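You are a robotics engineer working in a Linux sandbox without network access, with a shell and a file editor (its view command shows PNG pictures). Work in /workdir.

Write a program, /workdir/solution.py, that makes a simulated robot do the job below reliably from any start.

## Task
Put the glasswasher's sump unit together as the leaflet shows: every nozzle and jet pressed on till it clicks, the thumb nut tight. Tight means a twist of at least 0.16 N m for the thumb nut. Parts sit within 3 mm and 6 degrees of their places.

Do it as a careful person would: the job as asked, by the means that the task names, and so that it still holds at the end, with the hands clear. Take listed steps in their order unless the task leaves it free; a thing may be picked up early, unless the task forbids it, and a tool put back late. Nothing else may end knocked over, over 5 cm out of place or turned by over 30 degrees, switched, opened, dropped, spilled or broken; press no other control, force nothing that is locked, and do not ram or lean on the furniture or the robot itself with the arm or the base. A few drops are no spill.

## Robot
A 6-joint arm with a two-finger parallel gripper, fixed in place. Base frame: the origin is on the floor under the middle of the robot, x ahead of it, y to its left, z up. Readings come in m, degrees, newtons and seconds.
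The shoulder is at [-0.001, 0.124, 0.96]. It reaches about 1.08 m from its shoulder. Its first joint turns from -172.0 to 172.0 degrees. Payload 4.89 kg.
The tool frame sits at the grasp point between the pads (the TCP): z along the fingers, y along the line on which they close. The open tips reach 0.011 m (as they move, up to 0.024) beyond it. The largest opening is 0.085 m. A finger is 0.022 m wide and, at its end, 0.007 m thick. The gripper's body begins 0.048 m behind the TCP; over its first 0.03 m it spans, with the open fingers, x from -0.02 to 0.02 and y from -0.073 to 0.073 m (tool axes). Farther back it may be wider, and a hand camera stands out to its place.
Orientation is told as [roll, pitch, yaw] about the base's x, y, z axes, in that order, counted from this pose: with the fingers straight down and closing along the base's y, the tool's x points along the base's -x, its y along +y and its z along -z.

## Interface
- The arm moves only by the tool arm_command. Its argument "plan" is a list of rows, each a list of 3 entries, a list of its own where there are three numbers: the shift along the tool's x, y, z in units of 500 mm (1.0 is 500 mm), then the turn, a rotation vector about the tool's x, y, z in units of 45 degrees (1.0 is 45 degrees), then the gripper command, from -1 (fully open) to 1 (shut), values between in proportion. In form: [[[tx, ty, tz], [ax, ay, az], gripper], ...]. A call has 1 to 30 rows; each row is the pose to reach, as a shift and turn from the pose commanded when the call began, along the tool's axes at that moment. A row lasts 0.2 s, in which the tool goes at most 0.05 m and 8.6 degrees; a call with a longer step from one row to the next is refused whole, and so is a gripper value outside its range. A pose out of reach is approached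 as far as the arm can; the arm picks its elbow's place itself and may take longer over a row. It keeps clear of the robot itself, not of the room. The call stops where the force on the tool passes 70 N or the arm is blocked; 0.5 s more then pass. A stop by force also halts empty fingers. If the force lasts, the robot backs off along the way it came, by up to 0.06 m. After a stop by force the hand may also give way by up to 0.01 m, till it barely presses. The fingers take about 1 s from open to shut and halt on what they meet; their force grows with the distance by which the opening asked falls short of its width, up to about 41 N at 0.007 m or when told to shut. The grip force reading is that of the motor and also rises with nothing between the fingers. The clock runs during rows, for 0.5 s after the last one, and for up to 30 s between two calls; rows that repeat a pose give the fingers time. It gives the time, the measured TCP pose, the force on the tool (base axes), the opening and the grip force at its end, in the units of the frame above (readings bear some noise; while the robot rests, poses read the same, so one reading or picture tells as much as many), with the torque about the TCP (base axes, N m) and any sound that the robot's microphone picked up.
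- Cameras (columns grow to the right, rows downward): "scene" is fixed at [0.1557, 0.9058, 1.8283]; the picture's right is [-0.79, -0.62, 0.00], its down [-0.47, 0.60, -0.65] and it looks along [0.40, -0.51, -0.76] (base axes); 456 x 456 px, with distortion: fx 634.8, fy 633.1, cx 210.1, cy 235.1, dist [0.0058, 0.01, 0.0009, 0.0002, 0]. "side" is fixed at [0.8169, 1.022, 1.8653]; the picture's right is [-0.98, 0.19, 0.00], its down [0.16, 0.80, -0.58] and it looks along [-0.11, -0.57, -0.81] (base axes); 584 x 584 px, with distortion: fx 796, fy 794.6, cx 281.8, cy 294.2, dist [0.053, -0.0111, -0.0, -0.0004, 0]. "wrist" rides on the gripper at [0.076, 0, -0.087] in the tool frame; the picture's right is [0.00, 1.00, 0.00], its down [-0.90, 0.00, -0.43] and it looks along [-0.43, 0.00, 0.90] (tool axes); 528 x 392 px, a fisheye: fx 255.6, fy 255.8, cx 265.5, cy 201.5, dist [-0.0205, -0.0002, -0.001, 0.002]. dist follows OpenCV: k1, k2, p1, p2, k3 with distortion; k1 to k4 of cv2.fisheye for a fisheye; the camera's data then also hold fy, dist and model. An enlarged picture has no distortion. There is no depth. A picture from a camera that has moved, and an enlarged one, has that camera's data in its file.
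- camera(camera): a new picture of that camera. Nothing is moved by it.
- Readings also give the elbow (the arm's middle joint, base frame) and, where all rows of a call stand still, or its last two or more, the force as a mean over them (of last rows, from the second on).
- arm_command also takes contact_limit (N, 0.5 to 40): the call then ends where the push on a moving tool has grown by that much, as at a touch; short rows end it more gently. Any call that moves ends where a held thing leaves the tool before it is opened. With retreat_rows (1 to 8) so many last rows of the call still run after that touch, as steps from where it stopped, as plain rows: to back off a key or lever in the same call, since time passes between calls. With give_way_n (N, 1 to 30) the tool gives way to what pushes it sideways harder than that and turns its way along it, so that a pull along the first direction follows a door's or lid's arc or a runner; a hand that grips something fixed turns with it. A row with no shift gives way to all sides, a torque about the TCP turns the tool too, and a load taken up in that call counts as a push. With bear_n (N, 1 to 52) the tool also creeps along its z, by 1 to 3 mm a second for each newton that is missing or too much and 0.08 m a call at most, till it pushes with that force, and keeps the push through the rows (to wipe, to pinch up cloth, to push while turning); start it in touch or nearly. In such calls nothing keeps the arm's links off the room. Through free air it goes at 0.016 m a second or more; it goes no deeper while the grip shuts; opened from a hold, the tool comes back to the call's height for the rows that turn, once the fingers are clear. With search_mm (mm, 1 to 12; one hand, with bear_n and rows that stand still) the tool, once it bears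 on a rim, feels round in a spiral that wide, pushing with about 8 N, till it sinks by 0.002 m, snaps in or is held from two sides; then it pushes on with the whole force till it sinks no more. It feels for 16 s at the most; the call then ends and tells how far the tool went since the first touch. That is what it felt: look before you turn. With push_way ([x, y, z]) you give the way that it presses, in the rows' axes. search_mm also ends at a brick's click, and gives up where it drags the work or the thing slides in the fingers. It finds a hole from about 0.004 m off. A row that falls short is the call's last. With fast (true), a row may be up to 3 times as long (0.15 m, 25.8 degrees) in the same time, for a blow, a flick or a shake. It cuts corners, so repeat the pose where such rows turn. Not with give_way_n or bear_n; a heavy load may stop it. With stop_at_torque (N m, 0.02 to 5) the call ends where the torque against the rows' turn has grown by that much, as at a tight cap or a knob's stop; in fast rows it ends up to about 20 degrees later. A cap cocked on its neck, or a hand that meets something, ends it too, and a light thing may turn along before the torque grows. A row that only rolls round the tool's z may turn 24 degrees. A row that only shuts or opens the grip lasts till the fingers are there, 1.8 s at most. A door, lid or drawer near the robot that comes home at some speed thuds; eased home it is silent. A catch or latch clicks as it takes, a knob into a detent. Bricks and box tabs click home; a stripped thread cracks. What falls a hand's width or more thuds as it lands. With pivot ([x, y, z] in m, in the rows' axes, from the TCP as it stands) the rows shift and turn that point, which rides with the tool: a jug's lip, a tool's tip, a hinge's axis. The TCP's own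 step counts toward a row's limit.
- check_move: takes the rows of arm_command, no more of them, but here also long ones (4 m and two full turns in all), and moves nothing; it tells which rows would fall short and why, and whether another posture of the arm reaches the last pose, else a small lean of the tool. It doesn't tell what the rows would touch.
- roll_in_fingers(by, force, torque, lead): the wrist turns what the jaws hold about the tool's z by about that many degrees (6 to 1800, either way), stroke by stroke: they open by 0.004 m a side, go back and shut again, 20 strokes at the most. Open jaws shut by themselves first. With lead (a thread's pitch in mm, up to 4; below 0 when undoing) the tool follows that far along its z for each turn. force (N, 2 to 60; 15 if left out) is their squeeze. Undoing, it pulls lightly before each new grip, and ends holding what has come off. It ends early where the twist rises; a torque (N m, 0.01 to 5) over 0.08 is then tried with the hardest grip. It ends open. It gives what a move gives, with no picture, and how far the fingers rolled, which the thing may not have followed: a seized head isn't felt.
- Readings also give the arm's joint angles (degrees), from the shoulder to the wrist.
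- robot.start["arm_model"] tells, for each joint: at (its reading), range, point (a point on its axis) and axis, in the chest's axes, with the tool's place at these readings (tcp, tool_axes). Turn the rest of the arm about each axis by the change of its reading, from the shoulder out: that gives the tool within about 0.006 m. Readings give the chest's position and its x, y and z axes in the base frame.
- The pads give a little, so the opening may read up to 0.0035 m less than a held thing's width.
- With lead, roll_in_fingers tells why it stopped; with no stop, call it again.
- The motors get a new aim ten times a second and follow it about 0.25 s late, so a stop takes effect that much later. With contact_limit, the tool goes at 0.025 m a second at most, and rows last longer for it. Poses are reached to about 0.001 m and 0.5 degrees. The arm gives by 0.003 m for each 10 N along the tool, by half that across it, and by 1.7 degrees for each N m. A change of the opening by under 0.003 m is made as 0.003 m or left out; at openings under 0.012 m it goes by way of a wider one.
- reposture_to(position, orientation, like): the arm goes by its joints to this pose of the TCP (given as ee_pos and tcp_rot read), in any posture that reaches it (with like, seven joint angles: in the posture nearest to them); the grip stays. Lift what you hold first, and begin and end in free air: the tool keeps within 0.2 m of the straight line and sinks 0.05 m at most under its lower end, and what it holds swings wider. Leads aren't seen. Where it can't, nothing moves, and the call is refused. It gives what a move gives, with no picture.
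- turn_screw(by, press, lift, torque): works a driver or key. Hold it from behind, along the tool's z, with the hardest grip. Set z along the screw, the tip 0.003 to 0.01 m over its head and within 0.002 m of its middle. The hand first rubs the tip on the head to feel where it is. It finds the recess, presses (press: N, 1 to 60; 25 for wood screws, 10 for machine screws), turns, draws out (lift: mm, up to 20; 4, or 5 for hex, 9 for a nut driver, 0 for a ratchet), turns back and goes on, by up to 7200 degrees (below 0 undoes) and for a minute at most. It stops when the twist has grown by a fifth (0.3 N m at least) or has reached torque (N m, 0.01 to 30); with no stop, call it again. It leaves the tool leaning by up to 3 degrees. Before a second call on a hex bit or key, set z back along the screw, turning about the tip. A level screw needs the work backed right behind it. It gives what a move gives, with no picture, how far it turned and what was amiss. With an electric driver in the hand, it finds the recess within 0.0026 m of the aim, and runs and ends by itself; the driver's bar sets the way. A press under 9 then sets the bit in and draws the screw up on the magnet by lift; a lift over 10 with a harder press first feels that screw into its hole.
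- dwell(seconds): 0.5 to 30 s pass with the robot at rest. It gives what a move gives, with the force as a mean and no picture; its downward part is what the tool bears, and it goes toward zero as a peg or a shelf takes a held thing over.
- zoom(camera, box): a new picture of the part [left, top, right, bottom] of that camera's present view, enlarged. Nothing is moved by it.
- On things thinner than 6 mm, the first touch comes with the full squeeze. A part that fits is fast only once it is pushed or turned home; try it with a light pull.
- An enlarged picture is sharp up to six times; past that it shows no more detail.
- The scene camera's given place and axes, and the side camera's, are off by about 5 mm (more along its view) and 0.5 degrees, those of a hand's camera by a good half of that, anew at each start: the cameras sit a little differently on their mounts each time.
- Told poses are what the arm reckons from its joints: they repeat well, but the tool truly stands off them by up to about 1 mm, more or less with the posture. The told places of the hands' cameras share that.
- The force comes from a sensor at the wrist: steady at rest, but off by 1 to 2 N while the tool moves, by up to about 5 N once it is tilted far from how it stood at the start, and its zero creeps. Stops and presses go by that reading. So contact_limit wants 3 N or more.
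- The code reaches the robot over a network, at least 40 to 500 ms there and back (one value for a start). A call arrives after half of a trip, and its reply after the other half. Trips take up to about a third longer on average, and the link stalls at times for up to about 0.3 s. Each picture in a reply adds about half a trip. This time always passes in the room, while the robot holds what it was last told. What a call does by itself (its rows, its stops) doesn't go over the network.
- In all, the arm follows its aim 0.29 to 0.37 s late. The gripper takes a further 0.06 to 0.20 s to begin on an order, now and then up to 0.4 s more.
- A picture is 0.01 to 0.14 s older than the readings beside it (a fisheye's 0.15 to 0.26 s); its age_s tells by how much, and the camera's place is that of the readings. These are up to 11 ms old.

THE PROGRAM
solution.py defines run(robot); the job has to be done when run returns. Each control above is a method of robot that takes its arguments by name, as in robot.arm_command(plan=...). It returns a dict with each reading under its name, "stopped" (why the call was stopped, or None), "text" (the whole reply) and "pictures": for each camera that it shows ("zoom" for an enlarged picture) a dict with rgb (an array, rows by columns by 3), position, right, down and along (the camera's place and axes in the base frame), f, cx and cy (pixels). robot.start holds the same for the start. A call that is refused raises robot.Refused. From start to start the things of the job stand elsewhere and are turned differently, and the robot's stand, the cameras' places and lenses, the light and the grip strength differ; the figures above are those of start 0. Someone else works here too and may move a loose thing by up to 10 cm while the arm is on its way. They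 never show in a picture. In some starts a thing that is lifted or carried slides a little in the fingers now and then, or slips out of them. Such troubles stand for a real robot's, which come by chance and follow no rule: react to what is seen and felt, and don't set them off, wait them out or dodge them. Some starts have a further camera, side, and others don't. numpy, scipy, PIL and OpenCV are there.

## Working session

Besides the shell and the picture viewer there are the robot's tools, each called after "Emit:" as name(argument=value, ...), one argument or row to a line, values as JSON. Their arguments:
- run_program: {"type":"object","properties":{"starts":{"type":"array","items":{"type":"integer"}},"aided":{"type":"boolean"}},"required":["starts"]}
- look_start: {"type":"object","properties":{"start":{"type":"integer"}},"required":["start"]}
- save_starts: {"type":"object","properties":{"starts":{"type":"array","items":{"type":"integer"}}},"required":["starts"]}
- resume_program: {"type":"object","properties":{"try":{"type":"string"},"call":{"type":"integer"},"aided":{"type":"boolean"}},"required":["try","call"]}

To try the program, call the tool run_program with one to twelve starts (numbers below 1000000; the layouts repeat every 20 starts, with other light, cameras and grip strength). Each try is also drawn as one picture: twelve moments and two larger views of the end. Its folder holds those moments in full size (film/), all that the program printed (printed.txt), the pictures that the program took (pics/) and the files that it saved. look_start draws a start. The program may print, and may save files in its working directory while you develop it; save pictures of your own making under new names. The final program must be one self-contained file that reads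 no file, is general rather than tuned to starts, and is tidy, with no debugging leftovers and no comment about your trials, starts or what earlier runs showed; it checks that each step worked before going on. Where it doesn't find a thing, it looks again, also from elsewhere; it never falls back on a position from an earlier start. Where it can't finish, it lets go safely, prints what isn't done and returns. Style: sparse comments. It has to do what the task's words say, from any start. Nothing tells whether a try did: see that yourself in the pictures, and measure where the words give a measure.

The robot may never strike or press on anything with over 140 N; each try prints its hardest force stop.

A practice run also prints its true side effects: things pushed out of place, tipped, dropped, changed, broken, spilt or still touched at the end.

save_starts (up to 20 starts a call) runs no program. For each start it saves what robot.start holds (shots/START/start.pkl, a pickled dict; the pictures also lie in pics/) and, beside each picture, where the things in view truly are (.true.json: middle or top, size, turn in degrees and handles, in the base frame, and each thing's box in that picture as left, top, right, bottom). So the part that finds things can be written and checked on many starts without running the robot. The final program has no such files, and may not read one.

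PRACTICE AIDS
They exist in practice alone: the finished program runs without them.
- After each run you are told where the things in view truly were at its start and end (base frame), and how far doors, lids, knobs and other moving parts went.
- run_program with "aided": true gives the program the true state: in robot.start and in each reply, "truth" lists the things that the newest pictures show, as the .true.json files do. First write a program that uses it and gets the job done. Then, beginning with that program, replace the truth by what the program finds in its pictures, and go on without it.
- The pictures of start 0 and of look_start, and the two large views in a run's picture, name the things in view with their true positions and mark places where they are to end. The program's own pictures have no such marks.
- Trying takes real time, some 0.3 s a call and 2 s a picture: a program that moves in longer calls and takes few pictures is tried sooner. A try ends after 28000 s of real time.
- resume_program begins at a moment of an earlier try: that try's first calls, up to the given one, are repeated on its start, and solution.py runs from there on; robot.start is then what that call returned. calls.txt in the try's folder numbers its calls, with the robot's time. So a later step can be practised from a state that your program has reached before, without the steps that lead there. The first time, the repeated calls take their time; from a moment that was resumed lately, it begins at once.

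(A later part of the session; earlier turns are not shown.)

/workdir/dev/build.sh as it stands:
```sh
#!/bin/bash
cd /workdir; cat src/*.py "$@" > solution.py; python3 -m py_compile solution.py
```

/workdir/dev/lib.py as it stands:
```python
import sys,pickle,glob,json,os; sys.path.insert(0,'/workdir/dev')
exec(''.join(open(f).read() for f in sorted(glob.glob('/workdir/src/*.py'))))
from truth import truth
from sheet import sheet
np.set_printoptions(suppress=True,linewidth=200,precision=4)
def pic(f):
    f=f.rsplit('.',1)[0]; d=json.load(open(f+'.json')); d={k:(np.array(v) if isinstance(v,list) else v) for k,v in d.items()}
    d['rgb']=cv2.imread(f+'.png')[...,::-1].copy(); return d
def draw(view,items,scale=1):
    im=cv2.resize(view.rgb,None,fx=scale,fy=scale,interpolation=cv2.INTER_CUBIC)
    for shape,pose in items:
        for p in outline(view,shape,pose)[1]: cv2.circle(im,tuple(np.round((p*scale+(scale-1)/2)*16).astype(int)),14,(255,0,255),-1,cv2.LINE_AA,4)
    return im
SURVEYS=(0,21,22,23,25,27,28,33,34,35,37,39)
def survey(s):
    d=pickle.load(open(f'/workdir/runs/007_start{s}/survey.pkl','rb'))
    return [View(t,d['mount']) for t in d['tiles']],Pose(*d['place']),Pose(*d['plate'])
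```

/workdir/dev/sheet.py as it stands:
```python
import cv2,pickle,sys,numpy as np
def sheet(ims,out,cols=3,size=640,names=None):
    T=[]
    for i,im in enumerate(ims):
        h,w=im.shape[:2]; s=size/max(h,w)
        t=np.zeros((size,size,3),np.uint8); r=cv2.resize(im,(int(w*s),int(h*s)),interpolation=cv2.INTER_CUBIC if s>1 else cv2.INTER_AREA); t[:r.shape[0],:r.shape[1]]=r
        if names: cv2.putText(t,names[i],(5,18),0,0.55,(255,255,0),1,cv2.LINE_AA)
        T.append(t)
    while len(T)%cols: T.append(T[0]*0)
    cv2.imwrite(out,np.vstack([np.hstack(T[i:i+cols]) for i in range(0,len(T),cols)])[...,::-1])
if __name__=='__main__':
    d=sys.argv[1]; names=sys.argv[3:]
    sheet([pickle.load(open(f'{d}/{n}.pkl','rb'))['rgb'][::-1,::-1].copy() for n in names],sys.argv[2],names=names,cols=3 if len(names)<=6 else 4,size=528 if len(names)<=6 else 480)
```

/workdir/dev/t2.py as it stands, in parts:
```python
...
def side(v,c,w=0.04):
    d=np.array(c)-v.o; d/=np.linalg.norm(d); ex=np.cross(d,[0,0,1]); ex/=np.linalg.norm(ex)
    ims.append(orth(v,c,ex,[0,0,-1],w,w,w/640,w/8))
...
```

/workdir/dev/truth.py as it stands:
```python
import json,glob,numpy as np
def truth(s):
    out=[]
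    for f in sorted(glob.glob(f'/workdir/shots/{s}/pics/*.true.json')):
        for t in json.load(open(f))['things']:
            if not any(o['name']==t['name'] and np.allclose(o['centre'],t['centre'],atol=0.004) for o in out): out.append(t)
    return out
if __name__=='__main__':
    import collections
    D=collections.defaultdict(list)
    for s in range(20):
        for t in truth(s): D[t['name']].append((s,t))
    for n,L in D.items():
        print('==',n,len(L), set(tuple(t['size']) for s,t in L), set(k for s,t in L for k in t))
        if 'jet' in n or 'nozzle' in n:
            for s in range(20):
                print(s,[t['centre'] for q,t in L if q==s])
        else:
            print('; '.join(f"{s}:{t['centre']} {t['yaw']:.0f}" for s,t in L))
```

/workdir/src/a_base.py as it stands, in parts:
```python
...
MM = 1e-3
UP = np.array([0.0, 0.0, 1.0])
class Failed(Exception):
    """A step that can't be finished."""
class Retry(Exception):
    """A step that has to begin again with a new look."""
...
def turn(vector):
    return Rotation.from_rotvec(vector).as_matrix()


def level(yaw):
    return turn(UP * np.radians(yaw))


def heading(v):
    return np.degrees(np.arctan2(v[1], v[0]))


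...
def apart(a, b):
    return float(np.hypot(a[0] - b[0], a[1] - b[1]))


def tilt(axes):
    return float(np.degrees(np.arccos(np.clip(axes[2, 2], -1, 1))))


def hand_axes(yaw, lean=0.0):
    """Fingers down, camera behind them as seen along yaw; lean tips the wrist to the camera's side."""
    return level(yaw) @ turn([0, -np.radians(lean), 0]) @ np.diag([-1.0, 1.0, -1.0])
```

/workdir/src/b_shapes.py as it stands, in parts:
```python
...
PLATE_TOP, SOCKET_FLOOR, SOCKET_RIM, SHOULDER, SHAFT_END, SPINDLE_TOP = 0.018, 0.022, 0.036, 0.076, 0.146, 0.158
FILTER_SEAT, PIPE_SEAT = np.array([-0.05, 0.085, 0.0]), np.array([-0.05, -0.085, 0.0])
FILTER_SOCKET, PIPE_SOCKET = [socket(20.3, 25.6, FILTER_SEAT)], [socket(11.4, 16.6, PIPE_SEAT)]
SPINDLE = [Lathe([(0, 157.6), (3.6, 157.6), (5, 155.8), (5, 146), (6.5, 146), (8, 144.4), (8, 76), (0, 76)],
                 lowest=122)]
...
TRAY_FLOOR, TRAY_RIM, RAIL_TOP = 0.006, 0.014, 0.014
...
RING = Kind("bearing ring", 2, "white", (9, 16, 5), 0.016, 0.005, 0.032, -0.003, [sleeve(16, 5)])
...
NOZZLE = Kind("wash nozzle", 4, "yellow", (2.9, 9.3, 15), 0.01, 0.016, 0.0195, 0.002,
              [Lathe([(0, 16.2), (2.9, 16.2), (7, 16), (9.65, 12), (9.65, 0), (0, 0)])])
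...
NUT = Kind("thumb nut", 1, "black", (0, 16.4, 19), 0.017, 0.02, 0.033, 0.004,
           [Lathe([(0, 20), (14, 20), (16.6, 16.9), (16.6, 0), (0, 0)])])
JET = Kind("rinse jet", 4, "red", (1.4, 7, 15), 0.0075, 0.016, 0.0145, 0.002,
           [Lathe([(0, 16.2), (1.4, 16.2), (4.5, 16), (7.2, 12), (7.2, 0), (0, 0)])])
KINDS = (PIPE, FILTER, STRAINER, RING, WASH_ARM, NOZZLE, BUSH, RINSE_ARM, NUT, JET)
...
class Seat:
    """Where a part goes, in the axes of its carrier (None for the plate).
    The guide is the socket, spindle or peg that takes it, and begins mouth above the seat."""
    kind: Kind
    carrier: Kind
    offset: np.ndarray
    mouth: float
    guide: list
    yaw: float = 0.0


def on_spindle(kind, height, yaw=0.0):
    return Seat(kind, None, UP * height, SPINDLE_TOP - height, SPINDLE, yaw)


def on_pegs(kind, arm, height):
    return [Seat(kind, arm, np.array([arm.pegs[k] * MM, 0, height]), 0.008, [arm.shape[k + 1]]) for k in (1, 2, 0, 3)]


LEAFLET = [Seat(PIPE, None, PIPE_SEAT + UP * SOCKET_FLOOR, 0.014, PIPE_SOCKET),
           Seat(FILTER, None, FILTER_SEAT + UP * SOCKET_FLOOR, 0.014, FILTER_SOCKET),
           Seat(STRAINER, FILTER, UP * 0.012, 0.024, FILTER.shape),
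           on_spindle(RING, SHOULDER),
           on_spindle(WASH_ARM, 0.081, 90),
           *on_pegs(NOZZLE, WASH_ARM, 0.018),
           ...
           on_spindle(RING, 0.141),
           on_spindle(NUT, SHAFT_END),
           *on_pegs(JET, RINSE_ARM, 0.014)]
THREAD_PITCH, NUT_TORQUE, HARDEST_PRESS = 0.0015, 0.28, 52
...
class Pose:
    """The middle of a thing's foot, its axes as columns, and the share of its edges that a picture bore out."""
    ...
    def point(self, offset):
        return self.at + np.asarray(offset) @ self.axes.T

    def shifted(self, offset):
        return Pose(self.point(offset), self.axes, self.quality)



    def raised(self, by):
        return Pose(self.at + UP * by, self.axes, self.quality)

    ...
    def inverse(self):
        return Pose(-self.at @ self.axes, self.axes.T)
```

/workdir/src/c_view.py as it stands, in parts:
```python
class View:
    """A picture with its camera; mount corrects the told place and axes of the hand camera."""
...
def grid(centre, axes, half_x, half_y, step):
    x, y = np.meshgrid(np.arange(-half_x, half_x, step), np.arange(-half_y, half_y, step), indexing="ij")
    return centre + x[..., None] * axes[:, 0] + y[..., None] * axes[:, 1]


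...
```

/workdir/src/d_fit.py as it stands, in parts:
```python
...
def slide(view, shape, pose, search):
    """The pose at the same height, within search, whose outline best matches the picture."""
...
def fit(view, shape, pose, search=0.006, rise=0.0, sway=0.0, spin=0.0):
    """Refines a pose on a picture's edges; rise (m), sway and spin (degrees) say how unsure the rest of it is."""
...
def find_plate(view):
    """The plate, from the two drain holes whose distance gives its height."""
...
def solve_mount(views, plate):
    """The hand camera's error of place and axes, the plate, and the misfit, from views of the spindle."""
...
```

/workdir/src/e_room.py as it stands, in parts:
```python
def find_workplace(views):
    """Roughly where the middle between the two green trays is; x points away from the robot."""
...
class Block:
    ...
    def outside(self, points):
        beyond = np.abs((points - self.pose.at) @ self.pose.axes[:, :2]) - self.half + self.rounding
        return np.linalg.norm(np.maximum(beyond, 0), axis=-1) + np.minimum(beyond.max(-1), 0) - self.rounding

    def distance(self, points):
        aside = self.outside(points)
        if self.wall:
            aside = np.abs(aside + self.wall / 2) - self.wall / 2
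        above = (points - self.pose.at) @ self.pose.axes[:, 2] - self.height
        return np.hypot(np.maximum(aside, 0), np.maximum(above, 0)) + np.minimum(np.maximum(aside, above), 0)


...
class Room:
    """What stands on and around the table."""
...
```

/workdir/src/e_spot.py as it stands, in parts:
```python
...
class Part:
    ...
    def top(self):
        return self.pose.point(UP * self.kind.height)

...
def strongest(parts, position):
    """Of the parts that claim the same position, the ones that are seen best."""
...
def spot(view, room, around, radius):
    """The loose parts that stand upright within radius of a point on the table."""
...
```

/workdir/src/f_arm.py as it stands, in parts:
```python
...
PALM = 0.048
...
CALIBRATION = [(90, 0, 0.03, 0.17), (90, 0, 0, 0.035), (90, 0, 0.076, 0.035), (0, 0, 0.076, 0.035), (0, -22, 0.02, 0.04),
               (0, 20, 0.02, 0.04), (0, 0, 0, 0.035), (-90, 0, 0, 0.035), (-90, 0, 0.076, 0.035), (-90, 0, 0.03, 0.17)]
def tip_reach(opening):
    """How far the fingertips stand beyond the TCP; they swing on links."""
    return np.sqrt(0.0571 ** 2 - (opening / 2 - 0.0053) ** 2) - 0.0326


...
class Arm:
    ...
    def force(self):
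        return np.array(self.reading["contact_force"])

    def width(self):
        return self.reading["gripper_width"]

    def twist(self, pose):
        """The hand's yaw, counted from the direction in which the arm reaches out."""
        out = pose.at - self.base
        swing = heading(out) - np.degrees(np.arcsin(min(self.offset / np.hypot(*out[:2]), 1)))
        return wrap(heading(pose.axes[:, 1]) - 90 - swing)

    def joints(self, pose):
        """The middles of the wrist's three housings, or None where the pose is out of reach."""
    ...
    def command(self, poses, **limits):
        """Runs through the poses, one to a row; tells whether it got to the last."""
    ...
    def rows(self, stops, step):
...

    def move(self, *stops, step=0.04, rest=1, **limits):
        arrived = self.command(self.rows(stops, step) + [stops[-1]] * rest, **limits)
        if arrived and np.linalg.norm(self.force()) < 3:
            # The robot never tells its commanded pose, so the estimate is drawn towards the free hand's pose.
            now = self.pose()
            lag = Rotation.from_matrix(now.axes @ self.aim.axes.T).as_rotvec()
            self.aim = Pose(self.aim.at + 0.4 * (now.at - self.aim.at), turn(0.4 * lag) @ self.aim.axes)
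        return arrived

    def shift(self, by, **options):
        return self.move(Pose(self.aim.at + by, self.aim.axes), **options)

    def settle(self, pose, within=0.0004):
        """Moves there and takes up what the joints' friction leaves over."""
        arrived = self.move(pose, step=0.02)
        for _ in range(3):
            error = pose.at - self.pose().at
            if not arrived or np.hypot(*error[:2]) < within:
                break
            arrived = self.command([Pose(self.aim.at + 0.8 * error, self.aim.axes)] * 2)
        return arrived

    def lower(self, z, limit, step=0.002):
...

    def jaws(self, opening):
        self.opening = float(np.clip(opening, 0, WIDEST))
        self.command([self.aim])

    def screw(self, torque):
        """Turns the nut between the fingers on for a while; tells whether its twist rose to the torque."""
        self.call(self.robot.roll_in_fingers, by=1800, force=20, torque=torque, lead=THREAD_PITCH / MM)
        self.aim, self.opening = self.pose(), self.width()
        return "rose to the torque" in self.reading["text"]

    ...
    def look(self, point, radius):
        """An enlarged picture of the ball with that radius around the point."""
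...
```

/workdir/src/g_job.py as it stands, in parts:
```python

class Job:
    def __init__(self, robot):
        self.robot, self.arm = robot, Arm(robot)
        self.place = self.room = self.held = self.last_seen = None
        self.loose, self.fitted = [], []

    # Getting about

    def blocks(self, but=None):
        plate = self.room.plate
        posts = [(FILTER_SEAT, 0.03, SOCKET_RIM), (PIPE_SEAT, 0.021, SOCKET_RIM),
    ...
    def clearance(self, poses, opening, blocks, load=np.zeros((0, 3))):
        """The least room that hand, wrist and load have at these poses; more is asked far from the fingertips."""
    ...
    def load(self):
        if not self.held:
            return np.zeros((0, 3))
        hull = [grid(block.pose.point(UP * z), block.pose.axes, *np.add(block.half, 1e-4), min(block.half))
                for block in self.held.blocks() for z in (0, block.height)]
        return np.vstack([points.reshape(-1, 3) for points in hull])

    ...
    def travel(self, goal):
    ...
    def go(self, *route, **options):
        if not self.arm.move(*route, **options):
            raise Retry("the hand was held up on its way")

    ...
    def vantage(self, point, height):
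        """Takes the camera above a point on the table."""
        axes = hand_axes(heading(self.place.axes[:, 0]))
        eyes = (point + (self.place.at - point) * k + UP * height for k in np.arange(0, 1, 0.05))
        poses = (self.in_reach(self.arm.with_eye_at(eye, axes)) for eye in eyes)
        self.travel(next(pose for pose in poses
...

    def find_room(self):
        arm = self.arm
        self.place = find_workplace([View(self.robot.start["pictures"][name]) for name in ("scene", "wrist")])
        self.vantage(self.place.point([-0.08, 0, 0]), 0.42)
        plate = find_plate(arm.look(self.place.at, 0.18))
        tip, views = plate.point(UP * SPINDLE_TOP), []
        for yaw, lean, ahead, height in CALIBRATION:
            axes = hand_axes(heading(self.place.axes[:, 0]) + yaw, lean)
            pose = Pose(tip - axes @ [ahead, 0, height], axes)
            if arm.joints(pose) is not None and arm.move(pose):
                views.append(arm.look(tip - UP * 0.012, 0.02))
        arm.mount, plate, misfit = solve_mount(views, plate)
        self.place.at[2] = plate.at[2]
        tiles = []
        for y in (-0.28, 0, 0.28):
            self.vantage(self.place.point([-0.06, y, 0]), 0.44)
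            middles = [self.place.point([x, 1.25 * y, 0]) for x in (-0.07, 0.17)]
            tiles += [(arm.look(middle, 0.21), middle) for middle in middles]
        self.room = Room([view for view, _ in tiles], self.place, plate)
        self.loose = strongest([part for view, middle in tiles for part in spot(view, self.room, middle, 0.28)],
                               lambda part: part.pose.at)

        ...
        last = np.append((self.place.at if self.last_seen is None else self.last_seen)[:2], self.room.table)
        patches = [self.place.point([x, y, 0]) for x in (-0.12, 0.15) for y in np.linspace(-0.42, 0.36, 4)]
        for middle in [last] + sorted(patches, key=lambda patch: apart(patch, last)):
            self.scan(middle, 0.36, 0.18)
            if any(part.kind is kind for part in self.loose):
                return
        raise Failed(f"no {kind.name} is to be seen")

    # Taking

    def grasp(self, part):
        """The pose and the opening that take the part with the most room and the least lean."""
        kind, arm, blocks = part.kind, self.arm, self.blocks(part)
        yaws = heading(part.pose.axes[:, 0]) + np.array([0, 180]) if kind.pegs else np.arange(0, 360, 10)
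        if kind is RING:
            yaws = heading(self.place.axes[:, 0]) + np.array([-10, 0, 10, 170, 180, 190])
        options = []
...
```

Emit:
run_program(
  starts=[0],
)

```text
start 0: the program ran to its end; ended at 94 s after 50 calls; force stops 0; side effects: none; picture: runs/010_start0/film.png
truly, at the start (base frame, m): sump plate middle [0.666, 0.241, 0.799], turned -90.0 degrees; fine filter middle [0.775, 0.006, 0.744], turned -90.0 degrees; scrap strainer middle [0.824, 0.201, 0.74], turned -10.0 degrees; overflow pipe middle [0.533, -0.24, 0.745], turned -111.0 degrees; bearing ring middle [0.766, 0.461, 0.736], turned -89.0 degrees; wash arm middle [0.679, 0.593, 0.739], turned -179.0 degrees; spacer bush middle [0.507, 0.227, 0.728], turned 177.0 degrees; rinse arm middle [0.68, 0.525, 0.737], turned -179.0 degrees; bearing ring middle [0.691, 0.459, 0.736], turned -89.0 degrees; wash nozzle middle [0.792, -0.225, 0.728], turned -5.0 degrees; wash nozzle middle [0.489, -0.072, 0.728], turned 21.0 degrees; wash nozzle middle [0.497, 0.13, 0.728], turned 137.0 degrees; wash nozzle middle [0.927, -0.076, 0.728], turned 100.0 degrees; rinse jet middle [0.502, -0.004, 0.728], turned 46.0 degrees; rinse jet middle [0.548, -0.029, 0.734], turned 91.0 degrees; rinse jet middle [0.648, -0.225, 0.728], turned 67.0 degrees
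truly, at the end (base frame, m): sump plate middle [0.666, 0.241, 0.799], turned -90.0 degrees; fine filter middle [0.775, 0.006, 0.744], turned -90.0 degrees; scrap strainer middle [0.824, 0.201, 0.74], turned -10.0 degrees; overflow pipe middle [0.533, -0.24, 0.745], turned -111.0 degrees; bearing ring middle [0.766, 0.461, 0.736], turned -89.0 degrees; wash arm middle [0.679, 0.593, 0.739], turned -179.0 degrees; spacer bush middle [0.507, 0.227, 0.728], turned 177.0 degrees; rinse arm middle [0.68, 0.525, 0.737], turned -179.0 degrees; bearing ring middle [0.691, 0.459, 0.736], turned -89.0 degrees; wash nozzle middle [0.792, -0.225, 0.728], turned -5.0 degrees; wash nozzle middle [0.489, -0.072, 0.728], turned 21.0 degrees; wash nozzle middle [0.497, 0.13, 0.728], turned 137.0 degrees; wash nozzle middle [0.927, -0.076, 0.728], turned 100.0 degrees; rinse jet middle [0.502, -0.004, 0.728], turned 46.0 degrees; rinse jet middle [0.548, -0.029, 0.734], turned 91.0 degrees; rinse jet middle [0.648, -0.225, 0.728], turned 67.0 degrees
```

```bash
cd /workdir && cat runs/010_start0/log.txt
```

```text
top      0.4  -0.7  -0.3   0.1   0.1  -0.0
down     0.3  -0.4   0.0   0.1   0.1  -0.0
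down     0.0  -0.4  -0.5   0.1   0.1  -0.0
wait    -0.1  -0.4  -0.4   0.1   0.1  -0.0
dither   0.2   0.1   0.3   0.1   0.3  -0.1
dither   0.2   0.1   0.1  -0.0  -0.1  -0.1
slow    -0.6  -0.6  -0.2  -0.0  -0.1  -0.1
slow     0.0   0.2  -0.4  -0.0  -0.1  -0.1
slow     0.1   0.2   0.5  -0.0  -0.1  -0.1
x 0.3   0.1   0.1   0.6  -0.0  -0.1  -0.1
x 0.6   0.7  -0.9  -0.6  -0.0  -0.1  -0.1
x 0.9   0.7  -0.9  -0.5  -0.0  -0.1  -0.1
x 1.2   0.7  -0.8  -0.6  -0.0  -0.1  -0.1
x 1.5   1.5  -0.2  -0.6  -0.0  -0.1  -0.1
x 1.8   1.5  -0.2  -0.6  -0.0  -0.1  -0.1
x 1.5   1.5  -0.2  -0.6  -0.0  -0.1  -0.1
x 1.2   1.5  -0.2  -0.6  -0.0  -0.1  -0.1
x 0.9   0.5  -0.7  -0.5  -0.0  -0.1  -0.1
x 0.6   0.5  -0.7  -0.5  -0.0  -0.1  -0.1
x 0.3   0.0  -0.4  -0.7  -0.0  -0.1  -0.1
x 0   0.0  -0.4  -0.7  -0.0  -0.1  -0.1
x 0   0.0  -0.4  -0.7  -0.0  -0.1  -0.1
x 0   0.0  -0.4  -0.7  -0.0  -0.1  -0.1
top     -0.3  -0.1  -0.1   0.0  -0.1   0.1
down    -0.5   0.1  -0.2   0.1  -0.1   0.1
down    -0.5   0.1  -0.3   0.1  -0.1   0.1
wait    -0.4   0.1  -0.3   0.0  -0.1   0.1
dither  -0.5  -0.0   0.0   0.2  -0.1   0.1
dither   0.0  -0.4   0.1   0.1   0.0   0.1
slow     0.1  -0.2  -0.1   0.1   0.0   0.1
slow     0.0  -0.4  -0.3   0.1  -0.1   0.1
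slow     0.1  -0.1   0.0   0.1  -0.1   0.1
top     -0.3  -0.4  -0.1   0.2  -0.1   0.0
down    -0.4  -0.5   0.1   0.2  -0.1   0.0
down    -0.4  -0.5   0.1   0.2  -0.1   0.0
wait    -0.4  -0.5   0.2   0.2  -0.1   0.0
dither   0.1  -0.3   0.0  -0.1  -0.2  -0.1
dither   0.1   0.0  -0.3   0.0   0.0  -0.1
slow    -0.3  -0.1   0.2   0.0   0.0  -0.1
slow    -0.3   0.0   0.2   0.0   0.0  -0.1
slow    -0.1  -0.1  -0.1   0.0   0.0  -0.1
top      0.1  -0.1   0.2   0.0   0.0  -0.1
down    -0.2  -0.3  -0.3   0.1  -0.0  -0.1
down    -0.3  -0.2  -0.4   0.1  -0.0  -0.1
wait    -0.3  -0.2  -0.3   0.1  -0.0  -0.1
dither  -0.2  -0.2  -0.1  -0.2   0.2  -0.1
dither   0.1  -0.5   0.0  -0.1  -0.2  -0.2
slow     0.1  -0.3   0.1  -0.1  -0.2  -0.2
slow    -0.2  -0.2  -0.1  -0.1  -0.2  -0.2
slow     0.0  -0.3  -0.1  -0.1  -0.2  -0.2
```

View /workdir/dev/a.png

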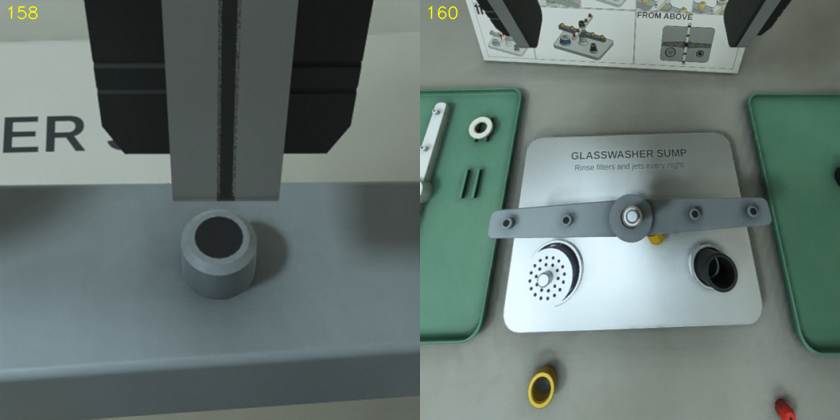

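```bash
cd /workdir && python3 - <<'E'
s=open('src/f_arm.py').read()
a=s.index('    def move(self'); b=s.index('    def jaws(self')
s=s[:a]+'''    def move(self, *stops, step=0.04, rest=1, **limits):
        return self.command(self.rows(stops, step) + [stops[-1]] * rest, **limits)

    def settle(self, pose):
        """Moves the free hand there, and corrects the aim, as the robot never tells its commanded pose."""
        for _ in range(4):
            if not self.move(pose, step=0.008):
                raise Retry("the hand was held up")
            now = self.pose()
            error, skew = now.at - pose.at, Rotation.from_matrix(now.axes @ pose.axes.T).as_rotvec()
            self.aim = Pose(pose.at + 0.5 * error, turn(0.5 * skew) @ pose.axes)
            if np.hypot(*error[:2]) < 0.0007 and np.degrees(np.linalg.norm(skew)) < 0.6:
                break

    def lower(self, pose, limit=4, step=0.002):
        """Goes down to the pose, or till the push has grown by limit; tells how far above it the hand is."""
        if not self.move(pose.raised(self.aim.at[2] - pose.at[2]), pose, step=step, contact_limit=limit):
            if "row's line" in self.reading["text"]:
                self.aim = pose.raised(self.aim.at[2] - pose.at[2])
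        return self.pose().at[2] - pose.at[2]

'''+s[b:]
open('src/f_arm.py','w').write(s)
s=open('src/b_shapes.py').read()
s=s.replace('''    yaw: float = 0.0


def on_spindle(kind, height, yaw=0.0):
    return Seat(kind, None, UP * height, SPINDLE_TOP - height, SPINDLE, yaw)
''','''    proud: float = 0.0
    yaw: float = 0.0


def on_spindle(kind, height, **more):
    return Seat(kind, None, UP * height, SPINDLE_TOP - height, SPINDLE, **more)
''').replace("that takes it, and begins mouth above the seat.","that takes it, and begins mouth above the seat.\n    Till it is pressed or screwed home, the part stands proud of the seat.")
s=s.replace("    return [Seat(kind, arm, np.array([arm.pegs[k] * MM, 0, height]), 0.008, [arm.shape[k + 1]]) for k in (1, 2, 0, 3)]","    return [Seat(kind, arm, np.array([arm.pegs[k] * MM, 0, height]), 0.008, [arm.shape[k + 1]], proud=0.005)\n            for k in (1, 2, 0, 3)]")
s=s.replace("0.081, 90)","0.081, yaw=90)").replace("on_spindle(NUT, SHAFT_END)","on_spindle(NUT, SHAFT_END, proud=0.008)")
open('src/b_shapes.py','w').write(s)

s=open('src/g_job.py').read()
a=s.index('    def find_room'); b=s.index('        tiles = []')
s=s[:a]+'''    def calibrate(self, plate):
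        """Corrects the hand camera's mounting from views of the spindle; gives the plate, or None if it moved."""
        arm, tip, views = self.arm, plate.point(UP * SPINDLE_TOP), []
        for yaw, lean, ahead, height in CALIBRATION:
            axes = hand_axes(heading(self.place.axes[:, 0]) + yaw, lean)
            pose = Pose(tip - axes @ [ahead, 0, height], axes)
            if arm.joints(pose) is not None:
                self.go(pose, rest=2)
                views.append(arm.look(tip - UP * 0.012, 0.02))
                if fit(views[-1], SPINDLE, plate, 0.012, rise=0.003).quality < 0.25:
                    return None
        mount, plate, misfit = solve_mount(views, plate)
        note("misfit", misfit, len(views))
        if misfit < 0.0004:
            arm.mount = mount
            return plate
        return None

    def find_room(self):
        arm = self.arm
        self.place = find_workplace([View(self.robot.start["pictures"][name]) for name in ("scene", "wrist")])
        for y in (0, 0, 0.06, -0.06, 0):
            self.vantage(self.place.point([-0.08, y, 0]), 0.42)
            plate = find_plate(arm.look(self.place.point([-0.03, y, 0]), 0.2))
            plate = plate and self.calibrate(plate)
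            if plate:
                break
        else:
            raise Failed("the sump plate wasn't found")
        self.place.at[2] = plate.at[2]
'''+s[b:]
a=s.index('    # Taking')
s=s[:a]+'''    def find_unit(self):
        """Measures anew where the plate is and how the arms on it are turned."""
        room, sockets = self.room, ((FILTER_SEAT, FILTER_SOCKET), (PIPE_SEAT, PIPE_SOCKET))
        for x, y, search in ((-0.04, 0, 0.015), (-0.04, 0, 0.12), (-0.08, 0.07, 0.12), (0.02, -0.07, 0.12)):
            self.vantage(room.plate.point([x, y, 0]), 0.42)
            view, ends = self.arm.look(room.plate.point([-0.02, 0, 0.05]), 0.17 + search / 2), []
            for seat, socket_shape in sockets:
                tops = [(part.kind.shape, part.pose, np.zeros(3)) for part in self.fitted
                        if apart(part.pose.at, room.plate.point(seat)) < 0.01]
                shape, pose, offset = tops[-1] if tops else (socket_shape, room.plate, seat)
                ends.append(fit(view, shape, slide(view, shape, pose, search), 0.012).shifted(offset))
            note("unit", ends[0].quality, ends[1].quality, apart(ends[0].at, ends[1].at))
            span = apart(ends[0].at, ends[1].at) - apart(FILTER_SEAT, PIPE_SEAT)
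            if abs(span) < 0.003 and min(end.quality for end in ends) > 0.4:
                break
        else:
            raise Failed("the sump plate wasn't found again")
        axes = level(heading(ends[0].at - ends[1].at) - 90)
        middle = (ends[0].at + ends[1].at - axes @ (FILTER_SEAT + PIPE_SEAT)) / 2
        plate = Pose(np.append(middle[:2], room.table), axes)
        note("plate", plate, room.plate)
        if max(apart(plate.point(seat), room.plate.point(seat)) for seat, _ in sockets) > 0.0025:
            for part in self.fitted:
                part.pose = plate @ room.plate.inverse() @ part.pose
            room.plate = plate
        for part in self.fitted:
            if part.kind.pegs:
                shape = part.kind.shape
                guesses = [part.pose @ Pose(np.zeros(3), level(yaw)) for yaw in (0, -3, 3, -6, 6, -9, 9, -12, 12)]
                seen = max((fit(view, shape, guess, 0, spin=4) for guess in guesses), key=lambda pose: pose.quality)
                note("arm", seen, part.pose)
                part.pose = Pose(part.pose.at, seen.axes)

    # Taking

    def grasp(self, part):
        """The pose and the opening that take the part with the most room and the least lean."""
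        kind, arm = part.kind, self.arm
        blocks = [block for block in self.blocks(part) if block.height > 0.06 or block.distance(part.top()) < 0.3]
        yaws = heading(part.pose.axes[:, 0]) + np.array([0, 180]) if kind.pegs else np.arange(0, 360, 10)
        if kind is RING:
            yaws = heading(self.place.axes[:, 0]) + np.array([-10, 0, 10, 170, 180, 190])
        options = []
        for lean, inset in STANCES[:1] if kind.pegs else STANCES:
            tips = part.pose.at + UP * (kind.hold_at + (0.011 - inset) * np.sin(np.radians(lean)))
            for yaw in yaws:
                axes = hand_axes(yaw, lean)
                pose = Pose(tips - axes @ [inset, 0, tip_reach(kind.width)], axes)
                shut = self.clearance([pose], kind.width, blocks)
                for gap in (0.007, 0.003) if shut > 0 else ():
                    opening = kind.width + 2 * gap
                    free = min(shut, self.clearance([pose.raised(z) for z in (0, 0.02, 0.06)], opening, blocks))
                    merit = min(free, 0.004) + 0.03 * min(free, 0.04) + 0.2 * (gap - abs(inset)) - 6e-5 * lean
                    options.append((merit - 6e-6 * abs(arm.twist(pose)), free, pose, opening))
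            _, free, pose, opening = max(options, key=lambda option: option[0], default=(0, 0, None, None))
            if free > 0.003:
                break
        if free <= 0:
            raise Retry(f"there is no room to take the {kind.name}")
        note("grasp", lean, inset, free)
        return pose, opening

    def pick(self, part):
        kind, arm = part.kind, self.arm
        self.last_seen = part.pose.at
        try:
            pose, opening = self.grasp(part)
            arm.opening, above = opening, kind.height - kind.hold_at
            self.travel(pose.raised(above + 0.03))
        finally:
            self.loose.remove(part)
        seen = fit(arm.look(part.top(), 0.09 if kind.pegs else 0.035), kind.shape, part.pose, 0.008, rise=0.0005,
                   spin=2 if kind.pegs else 0)
        note("seen", seen, part.pose)
        if seen.quality < 0.38 or apart(seen.at, part.pose.at) > 0.006:
            raise Retry(f"the {kind.name} isn't where it was")
        seen.at[2] = part.pose.at[2]
        pose = seen @ part.pose.inverse() @ pose
        arm.settle(pose.raised(above + 0.006))
        if arm.lower(pose, step=0.004) > 0.002:
            raise Retry("the fingers met something")
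        arm.jaws(0)
        if abs(arm.width() - kind.width) > 0.0015:
            arm.jaws(opening)
            raise Retry(f"the fingers didn't get the {kind.name}")
        self.held = Part(kind, arm.pose().inverse() @ seen)
        self.held.pose.at[1] = 0
        self.go(arm.aim.raised(0.04), step=0.015, rest=0)
        self.check_grip()

    def check_grip(self):
        if self.arm.width() < 0.003:
            kind, self.held = self.held.kind, None
            raise Retry(f"the {kind.name} slipped out")
        self.last_seen = self.arm.aim.at

    def check_held(self):
        """Measures how the part sits in the fingers."""
        self.check_grip()
        kind, arm = self.held.kind, self.arm
        guess = arm.pose() @ self.held.pose
        view = arm.look(guess.point(UP * kind.height / 2), 0.09 if kind.pegs else kind.radius + 0.012)
        seen = fit(view, kind.shape, guess, 0.005, rise=0.003, sway=5, spin=3 if kind.pegs else 0)
        note("held", arm.pose().inverse() @ seen, self.held.pose)
        if seen.quality > 0.3:
            self.held.pose = arm.pose().inverse() @ seen

    def held_square(self):
        """Whether the part sits straight and deep enough in the fingers to be pressed on."""
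        pose, kind = self.held.pose, self.held.kind
        return tilt(-pose.axes) < 6 and abs(pose.at[0]) < 0.0045 and pose.at[2] - tip_reach(kind.width) < kind.hold_at + 0.003

    def set_down(self):
        """Stands the held part on the freest spot of a tray nearby."""
        arm, kind, blocks = self.arm, self.held.kind, self.blocks()
        spots = np.vstack([grid(tray.pose.point(UP * TRAY_FLOOR), tray.pose.axes, *tray.half, 0.01).reshape(-1, 3)
                           for tray in self.room.trays])
        free = np.min([block.distance(spots) * (0.25 if block in self.room.fences else 1) for block in blocks], 0)
        at = spots[np.argmax(np.minimum(free, 0.06) - 0.05 * np.linalg.norm(spots - arm.aim.at, axis=1))]
        homes = [Pose(at, level(yaw)) @ self.held.pose.inverse() for yaw in range(0, 360, 10)]
        home = homes[self.roomiest([[pose, pose.raised(0.05)] for pose in homes], kind.width + 0.014)]
        self.travel(home.raised(0.025))
        stand = home @ self.held.pose
        self.check_held()
        home = stand @ self.held.pose.inverse()
        self.go(home.raised(0.008), step=0.01, rest=0)
        arm.lower(home.raised(-0.002), 3, 0.0015)
        arm.jaws(kind.width + 0.014)
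        self.held = None
        self.loose.append(Part(kind, stand))
        self.go(arm.aim.raised(kind.height + 0.02), step=0.015, rest=0)
        return self.loose[-1]

    def take(self, kind):
        note("----", kind.name)
        if not any(part.kind is kind for part in self.loose):
            self.search(kind)
        self.pick(min((part for part in self.loose if part.kind is kind),
                      key=lambda part: apart(part.pose.at, self.place.at)))

    # Fitting

    def carrier(self, seat):
        return next((part.pose for part in self.fitted if part.kind is seat.carrier), self.room.plate)

    def target(self, seat):
        return self.carrier(seat) @ Pose(seat.offset, level(seat.yaw))

    def roomiest(self, choices, opening):
        """Of several lists of poses, the index of the one with room for the hand and little turning to do."""
        arm, blocks = self.arm, self.blocks()
        sight = np.linspace(arm.lens.eye, [0.02, 0, 0], 12)
        efforts = [abs(arm.twist(poses[0])) + abs(arm.twist(poses[0]) - arm.twist(arm.aim)) for poses in choices]
        return int(np.argmax([min(self.clearance(poses, opening, blocks, sight), 0.012) - 1e-5 * effort
                              for poses, effort in zip(choices, efforts)]))

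    def bring(self, seat):
        """Looks at the seat and the held part and lines them up; gives the hand's pose with the part home."""
        arm, kind, carrier = self.arm, seat.kind, self.carrier(seat)
        spins = [Pose(np.zeros(3), level(yaw)) for yaw in range(0, 360, 180 if kind.pegs else 10)]
        choices = []
        for spin in spins:
            home = self.target(seat) @ spin @ self.held.pose.inverse()
            aside = level(heading(home.axes[:, 1]) - 90) @ [0.03, 0.035 * bool(kind.pegs), seat.mouth + 0.03]
            choices.append([home.raised(0.015), home.raised(0.1), Pose(home.at + aside, home.axes)])
        best = self.roomiest(choices, kind.width + 0.012)
        self.travel(choices[best][-1])
        self.check_held()
        view = arm.look(self.target(seat).point(UP * seat.mouth), kind.radius + 0.012)
        seen = fit(view, seat.guide, carrier, 0.01, rise=0.0003)
        note("seat", seen, carrier)
        if seen.quality < 0.45:
            self.find_unit()
            raise Retry(f"the seat of the {kind.name} isn't where it was")
        target = Pose(np.append(seen.point(seat.offset)[:2], self.target(seat).at[2]), self.target(seat).axes)
        home = target @ spins[best] @ self.held.pose.inverse()
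        self.go(home.raised(seat.mouth + 0.02), step=0.02, rest=0)
        arm.settle(home.raised(seat.mouth + 0.004))
        self.check_grip()
        return target, home

    def insert(self, seat, home):
        """Lowers the part over its guide; where it catches on the rim, it is tried a little to each side."""
        arm = self.arm
        if seat.guide is SPINDLE:
            home = home.raised(max(self.room.table + SPINDLE_TOP - PALM + 0.004 - home.at[2], 0))
        for k in range(14):
            aim = Pose(home.at + level(137.5 * k)[:, 0] * 0.00045 * np.sqrt(k), home.axes)
            left = arm.lower(aim.raised(-0.0015), step=0.003 if seat.mouth > 0.03 else 0.0015) - 0.0015
            note("left", left)
            if left < seat.proud + 0.003:
                return aim
            self.go(arm.aim.raised(0.003), rest=0)
        self.go(home.raised(seat.mouth + 0.015), step=0.01)
        raise Retry(f"the {seat.kind.name} didn't go on")

    def press(self, home):
        """Presses the held nozzle or jet down till it clicks, against the arm's drift under the load."""
        arm, clicks = self.arm, self.arm.clicks
        for depth in (0.012, 0.008, 0.006, 0.004, 0.004):
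            push = (arm.pose().at - home.at) * [1, 1, 0] + UP * depth
            if not arm.move(Pose(arm.aim.at - push, home.axes), step=0.005, rest=0):
                break
            if arm.clicks > clicks or arm.force()[2] > HARDEST_PRESS - 6:
                break
        self.go(home.raised(arm.pose().at[2] - home.at[2] + 0.001), step=0.008)
        note("clicked", arm.clicks - clicks)
        return arm.clicks > clicks

    def put(self, seat):
        arm, kind = self.arm, seat.kind
        if seat.proud and not self.held_square():
            self.pick(self.set_down())
        target, home = self.bring(seat)
        home = self.insert(seat, home)
        if kind in (NOZZLE, JET) and not self.press(home):
            raise Retry(f"the {kind.name} didn't click")
        part, self.held = Part(kind, target), None
        if kind is NUT:
            if not any(arm.screw(NUT_TORQUE) for _ in range(5)):
                raise Failed("the thumb nut doesn't get tight")
        else:
            arm.jaws(kind.width + 0.012)
        self.go(arm.aim.raised(target.at[2] + max(kind.height, seat.mouth) + 0.045 - arm.aim.at[2]), step=0.02)
        self.fitted.append(part)
        view = arm.look(part.top(), kind.radius + 0.015)
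        note("done", fit(view, kind.shape[:1], part.pose, 0.004, rise=0.003, sway=3), part.pose)

    def recover(self):
        arm = self.arm
        arm.move(arm.aim.raised(0.03), step=0.01)

    def assemble(self):
        self.find_room()
        for seat in LEAFLET:
            for _ in range(4):
                try:
                    if not self.held:
                        self.take(seat.kind)
                    self.put(seat)
                    break
                except Retry as trouble:
                    note("RETRY", trouble)
                    print("Trying again:", trouble)
                    self.recover()
            else:
                raise Failed(f"the {seat.kind.name} couldn't be fitted")
        self.find_unit()


def run(robot):
    try:
        Job(robot).assemble()
    except Failed as failure:
        print("Not done:", failure)
'''
s=s.replace('''

class Job:''','''

# The hand's lean, and how far off the middle of the fingers a part is taken, from the best to the worst.
STANCES = [(0, 0), (0, 0.003), (0, -0.003), (0, 0.006), (0, -0.006), (10, 0.003), (18, 0.005), (25, 0.006), (32, 0.006)]


class Job:''',1)
open('src/g_job.py','w').write(s)
E
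cat > dev/t.py <<'E'
from lib import *
import time
def note(*a): print('   ',*[round(x*1000,1) if isinstance(x,float) else x for x in a],end='')
class R: pass
for s in SURVEYS:
    tiles,place,plate=survey(s); r=R(); r.start=pickle.load(open(f'shots/{s%20}/start.pkl','rb')); job=Job(r); job.place=place
    f=f'/tmp/room{s}.pkl'
    job.room=Room(tiles,place,plate)
    job.loose=strongest([p for i,v in enumerate(tiles) for p in spot(v,job.room,place.point([(-0.07,0.17)[i%2],(i//2-1)*0.35,0.0]),0.28)],lambda p:p.pose.at)
    print('==',s); t0=time.time()
    for seat in LEAFLET:
        L=[p for p in job.loose if p.kind is seat.kind]
        if not L: continue
        p=min(L,key=lambda p:apart(p.pose.at,place.at)); out=[]
        note=lambda *a: out.extend(round(float(x)*1000,1) if isinstance(x,float) else x for x in a[1:])
        try: pose,o=job.grasp(p); tw=round(job.arm.twist(pose))
        except Retry as e: out=['FAIL']; tw=None
        rim=min((abs(t.outside(p.pose.at)),t.outside(p.pose.at)) for t in job.room.trays)[1]
        if out[:2]!=[0,0] or out[2]<3 or abs(rim)<0.022: print(f'  {p.kind.name.split()[-1]} {out} tw {tw} rim {rim*1000:.1f} wall {job.room.fences[0].distance(p.pose.at)*1000:.0f};',end='')
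        job.loose.remove(p)
    print(round(time.time()-t0))
E
python3 dev/t.py
```

```text
== 0Traceback (most recent call last):
  File "/workdir/dev/t.py", line 16, in <module>
    try: pose,o=job.grasp(p); tw=round(job.arm.twist(pose))
                ~~~~~~~~~^^^
  File "<string>", line 1001, in grasp
NameError: name 'note' is not defined. Did you mean: 'None'?
```

```bash
cd /workdir && cat >> dev/lib.py <<'E'
NOTES=[]
def note(*a): NOTES.append(a)
class R: pass
def offline_job(s):
    tiles,place,plate=survey(s); r=R(); r.start=pickle.load(open(f'/workdir/shots/{s%20}/start.pkl','rb')); job=Job(r); job.place=place
    job.room=Room(tiles,place,plate); f=f'/tmp/loose{s}.pkl'
    if not os.path.exists(f):
        L=strongest([p for i,v in enumerate(tiles) for p in spot(v,job.room,place.point([(-0.07,0.17)[i%2],(i//2-1)*0.35,0.0]),0.28)],lambda p:p.pose.at)
        pickle.dump([(KINDS.index(p.kind),p.pose.at,p.pose.axes) for p in L],open(f,'wb'))
    job.loose=[Part(KINDS[k],Pose(a,x)) for k,a,x in pickle.load(open(f,'rb'))]
    return job
E
cat > dev/t_grasp.py <<'E'
from lib import *
import time
for s in SURVEYS:
    job=offline_job(s); print('==',s,end=''); t0=time.time()
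    for seat in LEAFLET:
        L=[p for p in job.loose if p.kind is seat.kind]
        if not L: continue
        p=min(L,key=lambda p:apart(p.pose.at,job.place.at))
        try: pose,o=job.grasp(p); tw=round(job.arm.twist(pose)); out=[round(float(x)*1000,1) if isinstance(x,float) else x for x in NOTES[-1][1:]]
        except Retry as e: out=['FAIL']; tw=None
        rim=min((abs(t.outside(p.pose.at)),t.outside(p.pose.at)) for t in job.room.trays)[1]
        if out[:2]!=[0,0] or out[2]<3 or abs(rim)<0.022: print(f'  {p.kind.name.split()[-1]} {out} tw{tw} rim{rim*1000:.0f} wall{job.room.fences[0].distance(p.pose.at)*1000:.0f};',end='')
        job.loose.remove(p)
    print(round(time.time()-t0))
E
python3 dev/t_grasp.py
```

```text
== 0  pipe [25, 6.0, 8.2] tw-29 rim68 wall54;  nozzle [32, 6.0, 11.0] tw-53 rim52 wall68;  jet [32, 6.0, 20.1] tw-37 rim51 wall69;2
== 21  pipe [10, 3.0, 27.7] tw-63 rim-41 wall161;  nozzle [25, 6.0, 21.1] tw-53 rim51 wall99;  nozzle [18, 5.0, 17.1] tw-13 rim68 wall65;  jet [10, 3.0, 8.5] tw-45 rim37 wall148;  jet [18, 5.0, 4.5] tw-37 rim58 wall62;  jet [32, 6.0, 0.4] tw-56 rim84 wall36;2
== 22  pipe [18, 5.0, 21.3] tw-23 rim58 wall63;  nozzle [0, 6.0, 3.2] tw44 rim-13 wall313;  nozzle [10, 3.0, 18.4] tw-9 rim48 wall74;  jet [32, 6.0, 2.2] tw49 rim-12 wall272;  jet [10, 3.0, 8.3] tw-2 rim64 wall59;1
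== 23  pipe [25, 6.0, 12.4] tw-49 rim46 wall81;  nozzle [32, 6.0, 2.6] tw34 rim-13 wall219;  jet [25, 6.0, 13.0] tw-45 rim58 wall72;  jet [18, 5.0, 25.9] tw-13 rim67 wall70;2
== 25  pipe [32, 6.0, 25.1] tw-54 rim79 wall81;  strainer [25, 6.0, 6.8] tw-32 rim64 wall58;  nozzle [10, 3.0, 8.8] tw-48 rim47 wall153;  nozzle [32, 6.0, 24.9] tw-59 rim53 wall69;  nozzle [10, 3.0, 24.2] tw-4 rim55 wall105;  jet [25, 6.0, 19.2] tw-15 rim72 wall51;2
== 27  strainer [18, 5.0, 9.1] tw-29 rim55 wall66;  nozzle [0, -3.0, 4.6] tw2 rim46 wall83;  bush [0, -3.0, 4.6] tw-19 rim-19 wall770;  jet [10, 3.0, 8.9] tw0 rim59 wall66;  jet [25, 6.0, 6.5] tw-29 rim97 wall28;2
== 28  pipe [32, 6.0, 25.6] tw-54 rim69 wall69;  strainer [25, 6.0, 36.2] tw3 rim116 wall205;  nozzle [32, 6.0, 16.6] tw-48 rim91 wall47;  bush ['FAIL'] twNone rim-24 wall731;  jet [25, 6.0, 9.9] tw-34 rim85 wall53;2
== 33  strainer [10, 3.0, 5.4] tw-6 rim66 wall56;  nozzle [10, 3.0, 11.8] tw-17 rim72 wall94;  bush ['FAIL'] twNone rim-21 wall722;  jet [10, 3.0, 5.5] tw1 rim67 wall56;1
== 34  pipe [25, 6.0, 15.3] tw-46 rim45 wall77;  strainer [32, 6.0, 23.3] tw-56 rim64 wall84;  nozzle [0, 0, 5.6] tw27 rim-22 wall198;  jet [32, 6.0, 0.0] tw-8 rim-14 wall136;1
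== 35  strainer [10, 3.0, 10.3] tw-13 rim61 wall61;  nozzle [25, 6.0, 9.8] tw-34 rim74 wall47;  jet [32, 6.0, 1.4] tw43 rim9 wall222;  jet [25, 6.0, 17.4] tw-31 rim78 wall44;2
== 37  strainer [18, 5.0, 26.7] tw-24 rim52 wall72;1
== 39  pipe [25, 6.0, 18.6] tw-39 rim45 wall76;  nozzle [32, 6.0, 0.2] tw24 rim-19 wall146;  nozzle [10, 3.0, 10.9] tw-44 rim88 wall159;  nozzle [10, 3.0, 27.1] tw-6 rim60 wall90;  jet [25, 6.0, 4.5] tw-54 rim48 wall72;1
```

```bash
cd /workdir && cat > dev/x_probe.py <<'E'


LEAFLET = LEAFLET[3:9]
_find = Job.find_room
def _probe(self):
    _find(self); arm=self.arm
    if abs(self.room.plate.at[0]-0.704)>0.01: return
    tray=min(self.room.trays,key=lambda t:t.pose.at[1])
    k=int(np.argmax(tray.half)); d=tray.pose.axes[:,k]*np.sign(-tray.pose.axes[0,k]); edge=tray.pose.at+d*tray.half[k]+[0,0.05,0]
    edge=edge-d*tray.outside(edge); arm.opening=0; out=[]
    for o in (-22,-19,-17,-15,-13,-10,0,8,10,12,14):
        p=Pose(edge+d*o*MM+UP*tip_reach(0),hand_axes(heading(-d)))
        self.travel(p.raised(0.022)); h=arm.lower(p.raised(-0.002),3)-0.002
        out.append((round(float(tray.outside(arm.pose().at))*1000,1),round(float(h)*1000,1))); arm.move(p.raised(0.022))
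    print(out)
Job.find_room=_probe
E
dev/build.sh dev/x_probe.py dev/x_debug.py
```

```text
(no output)
```

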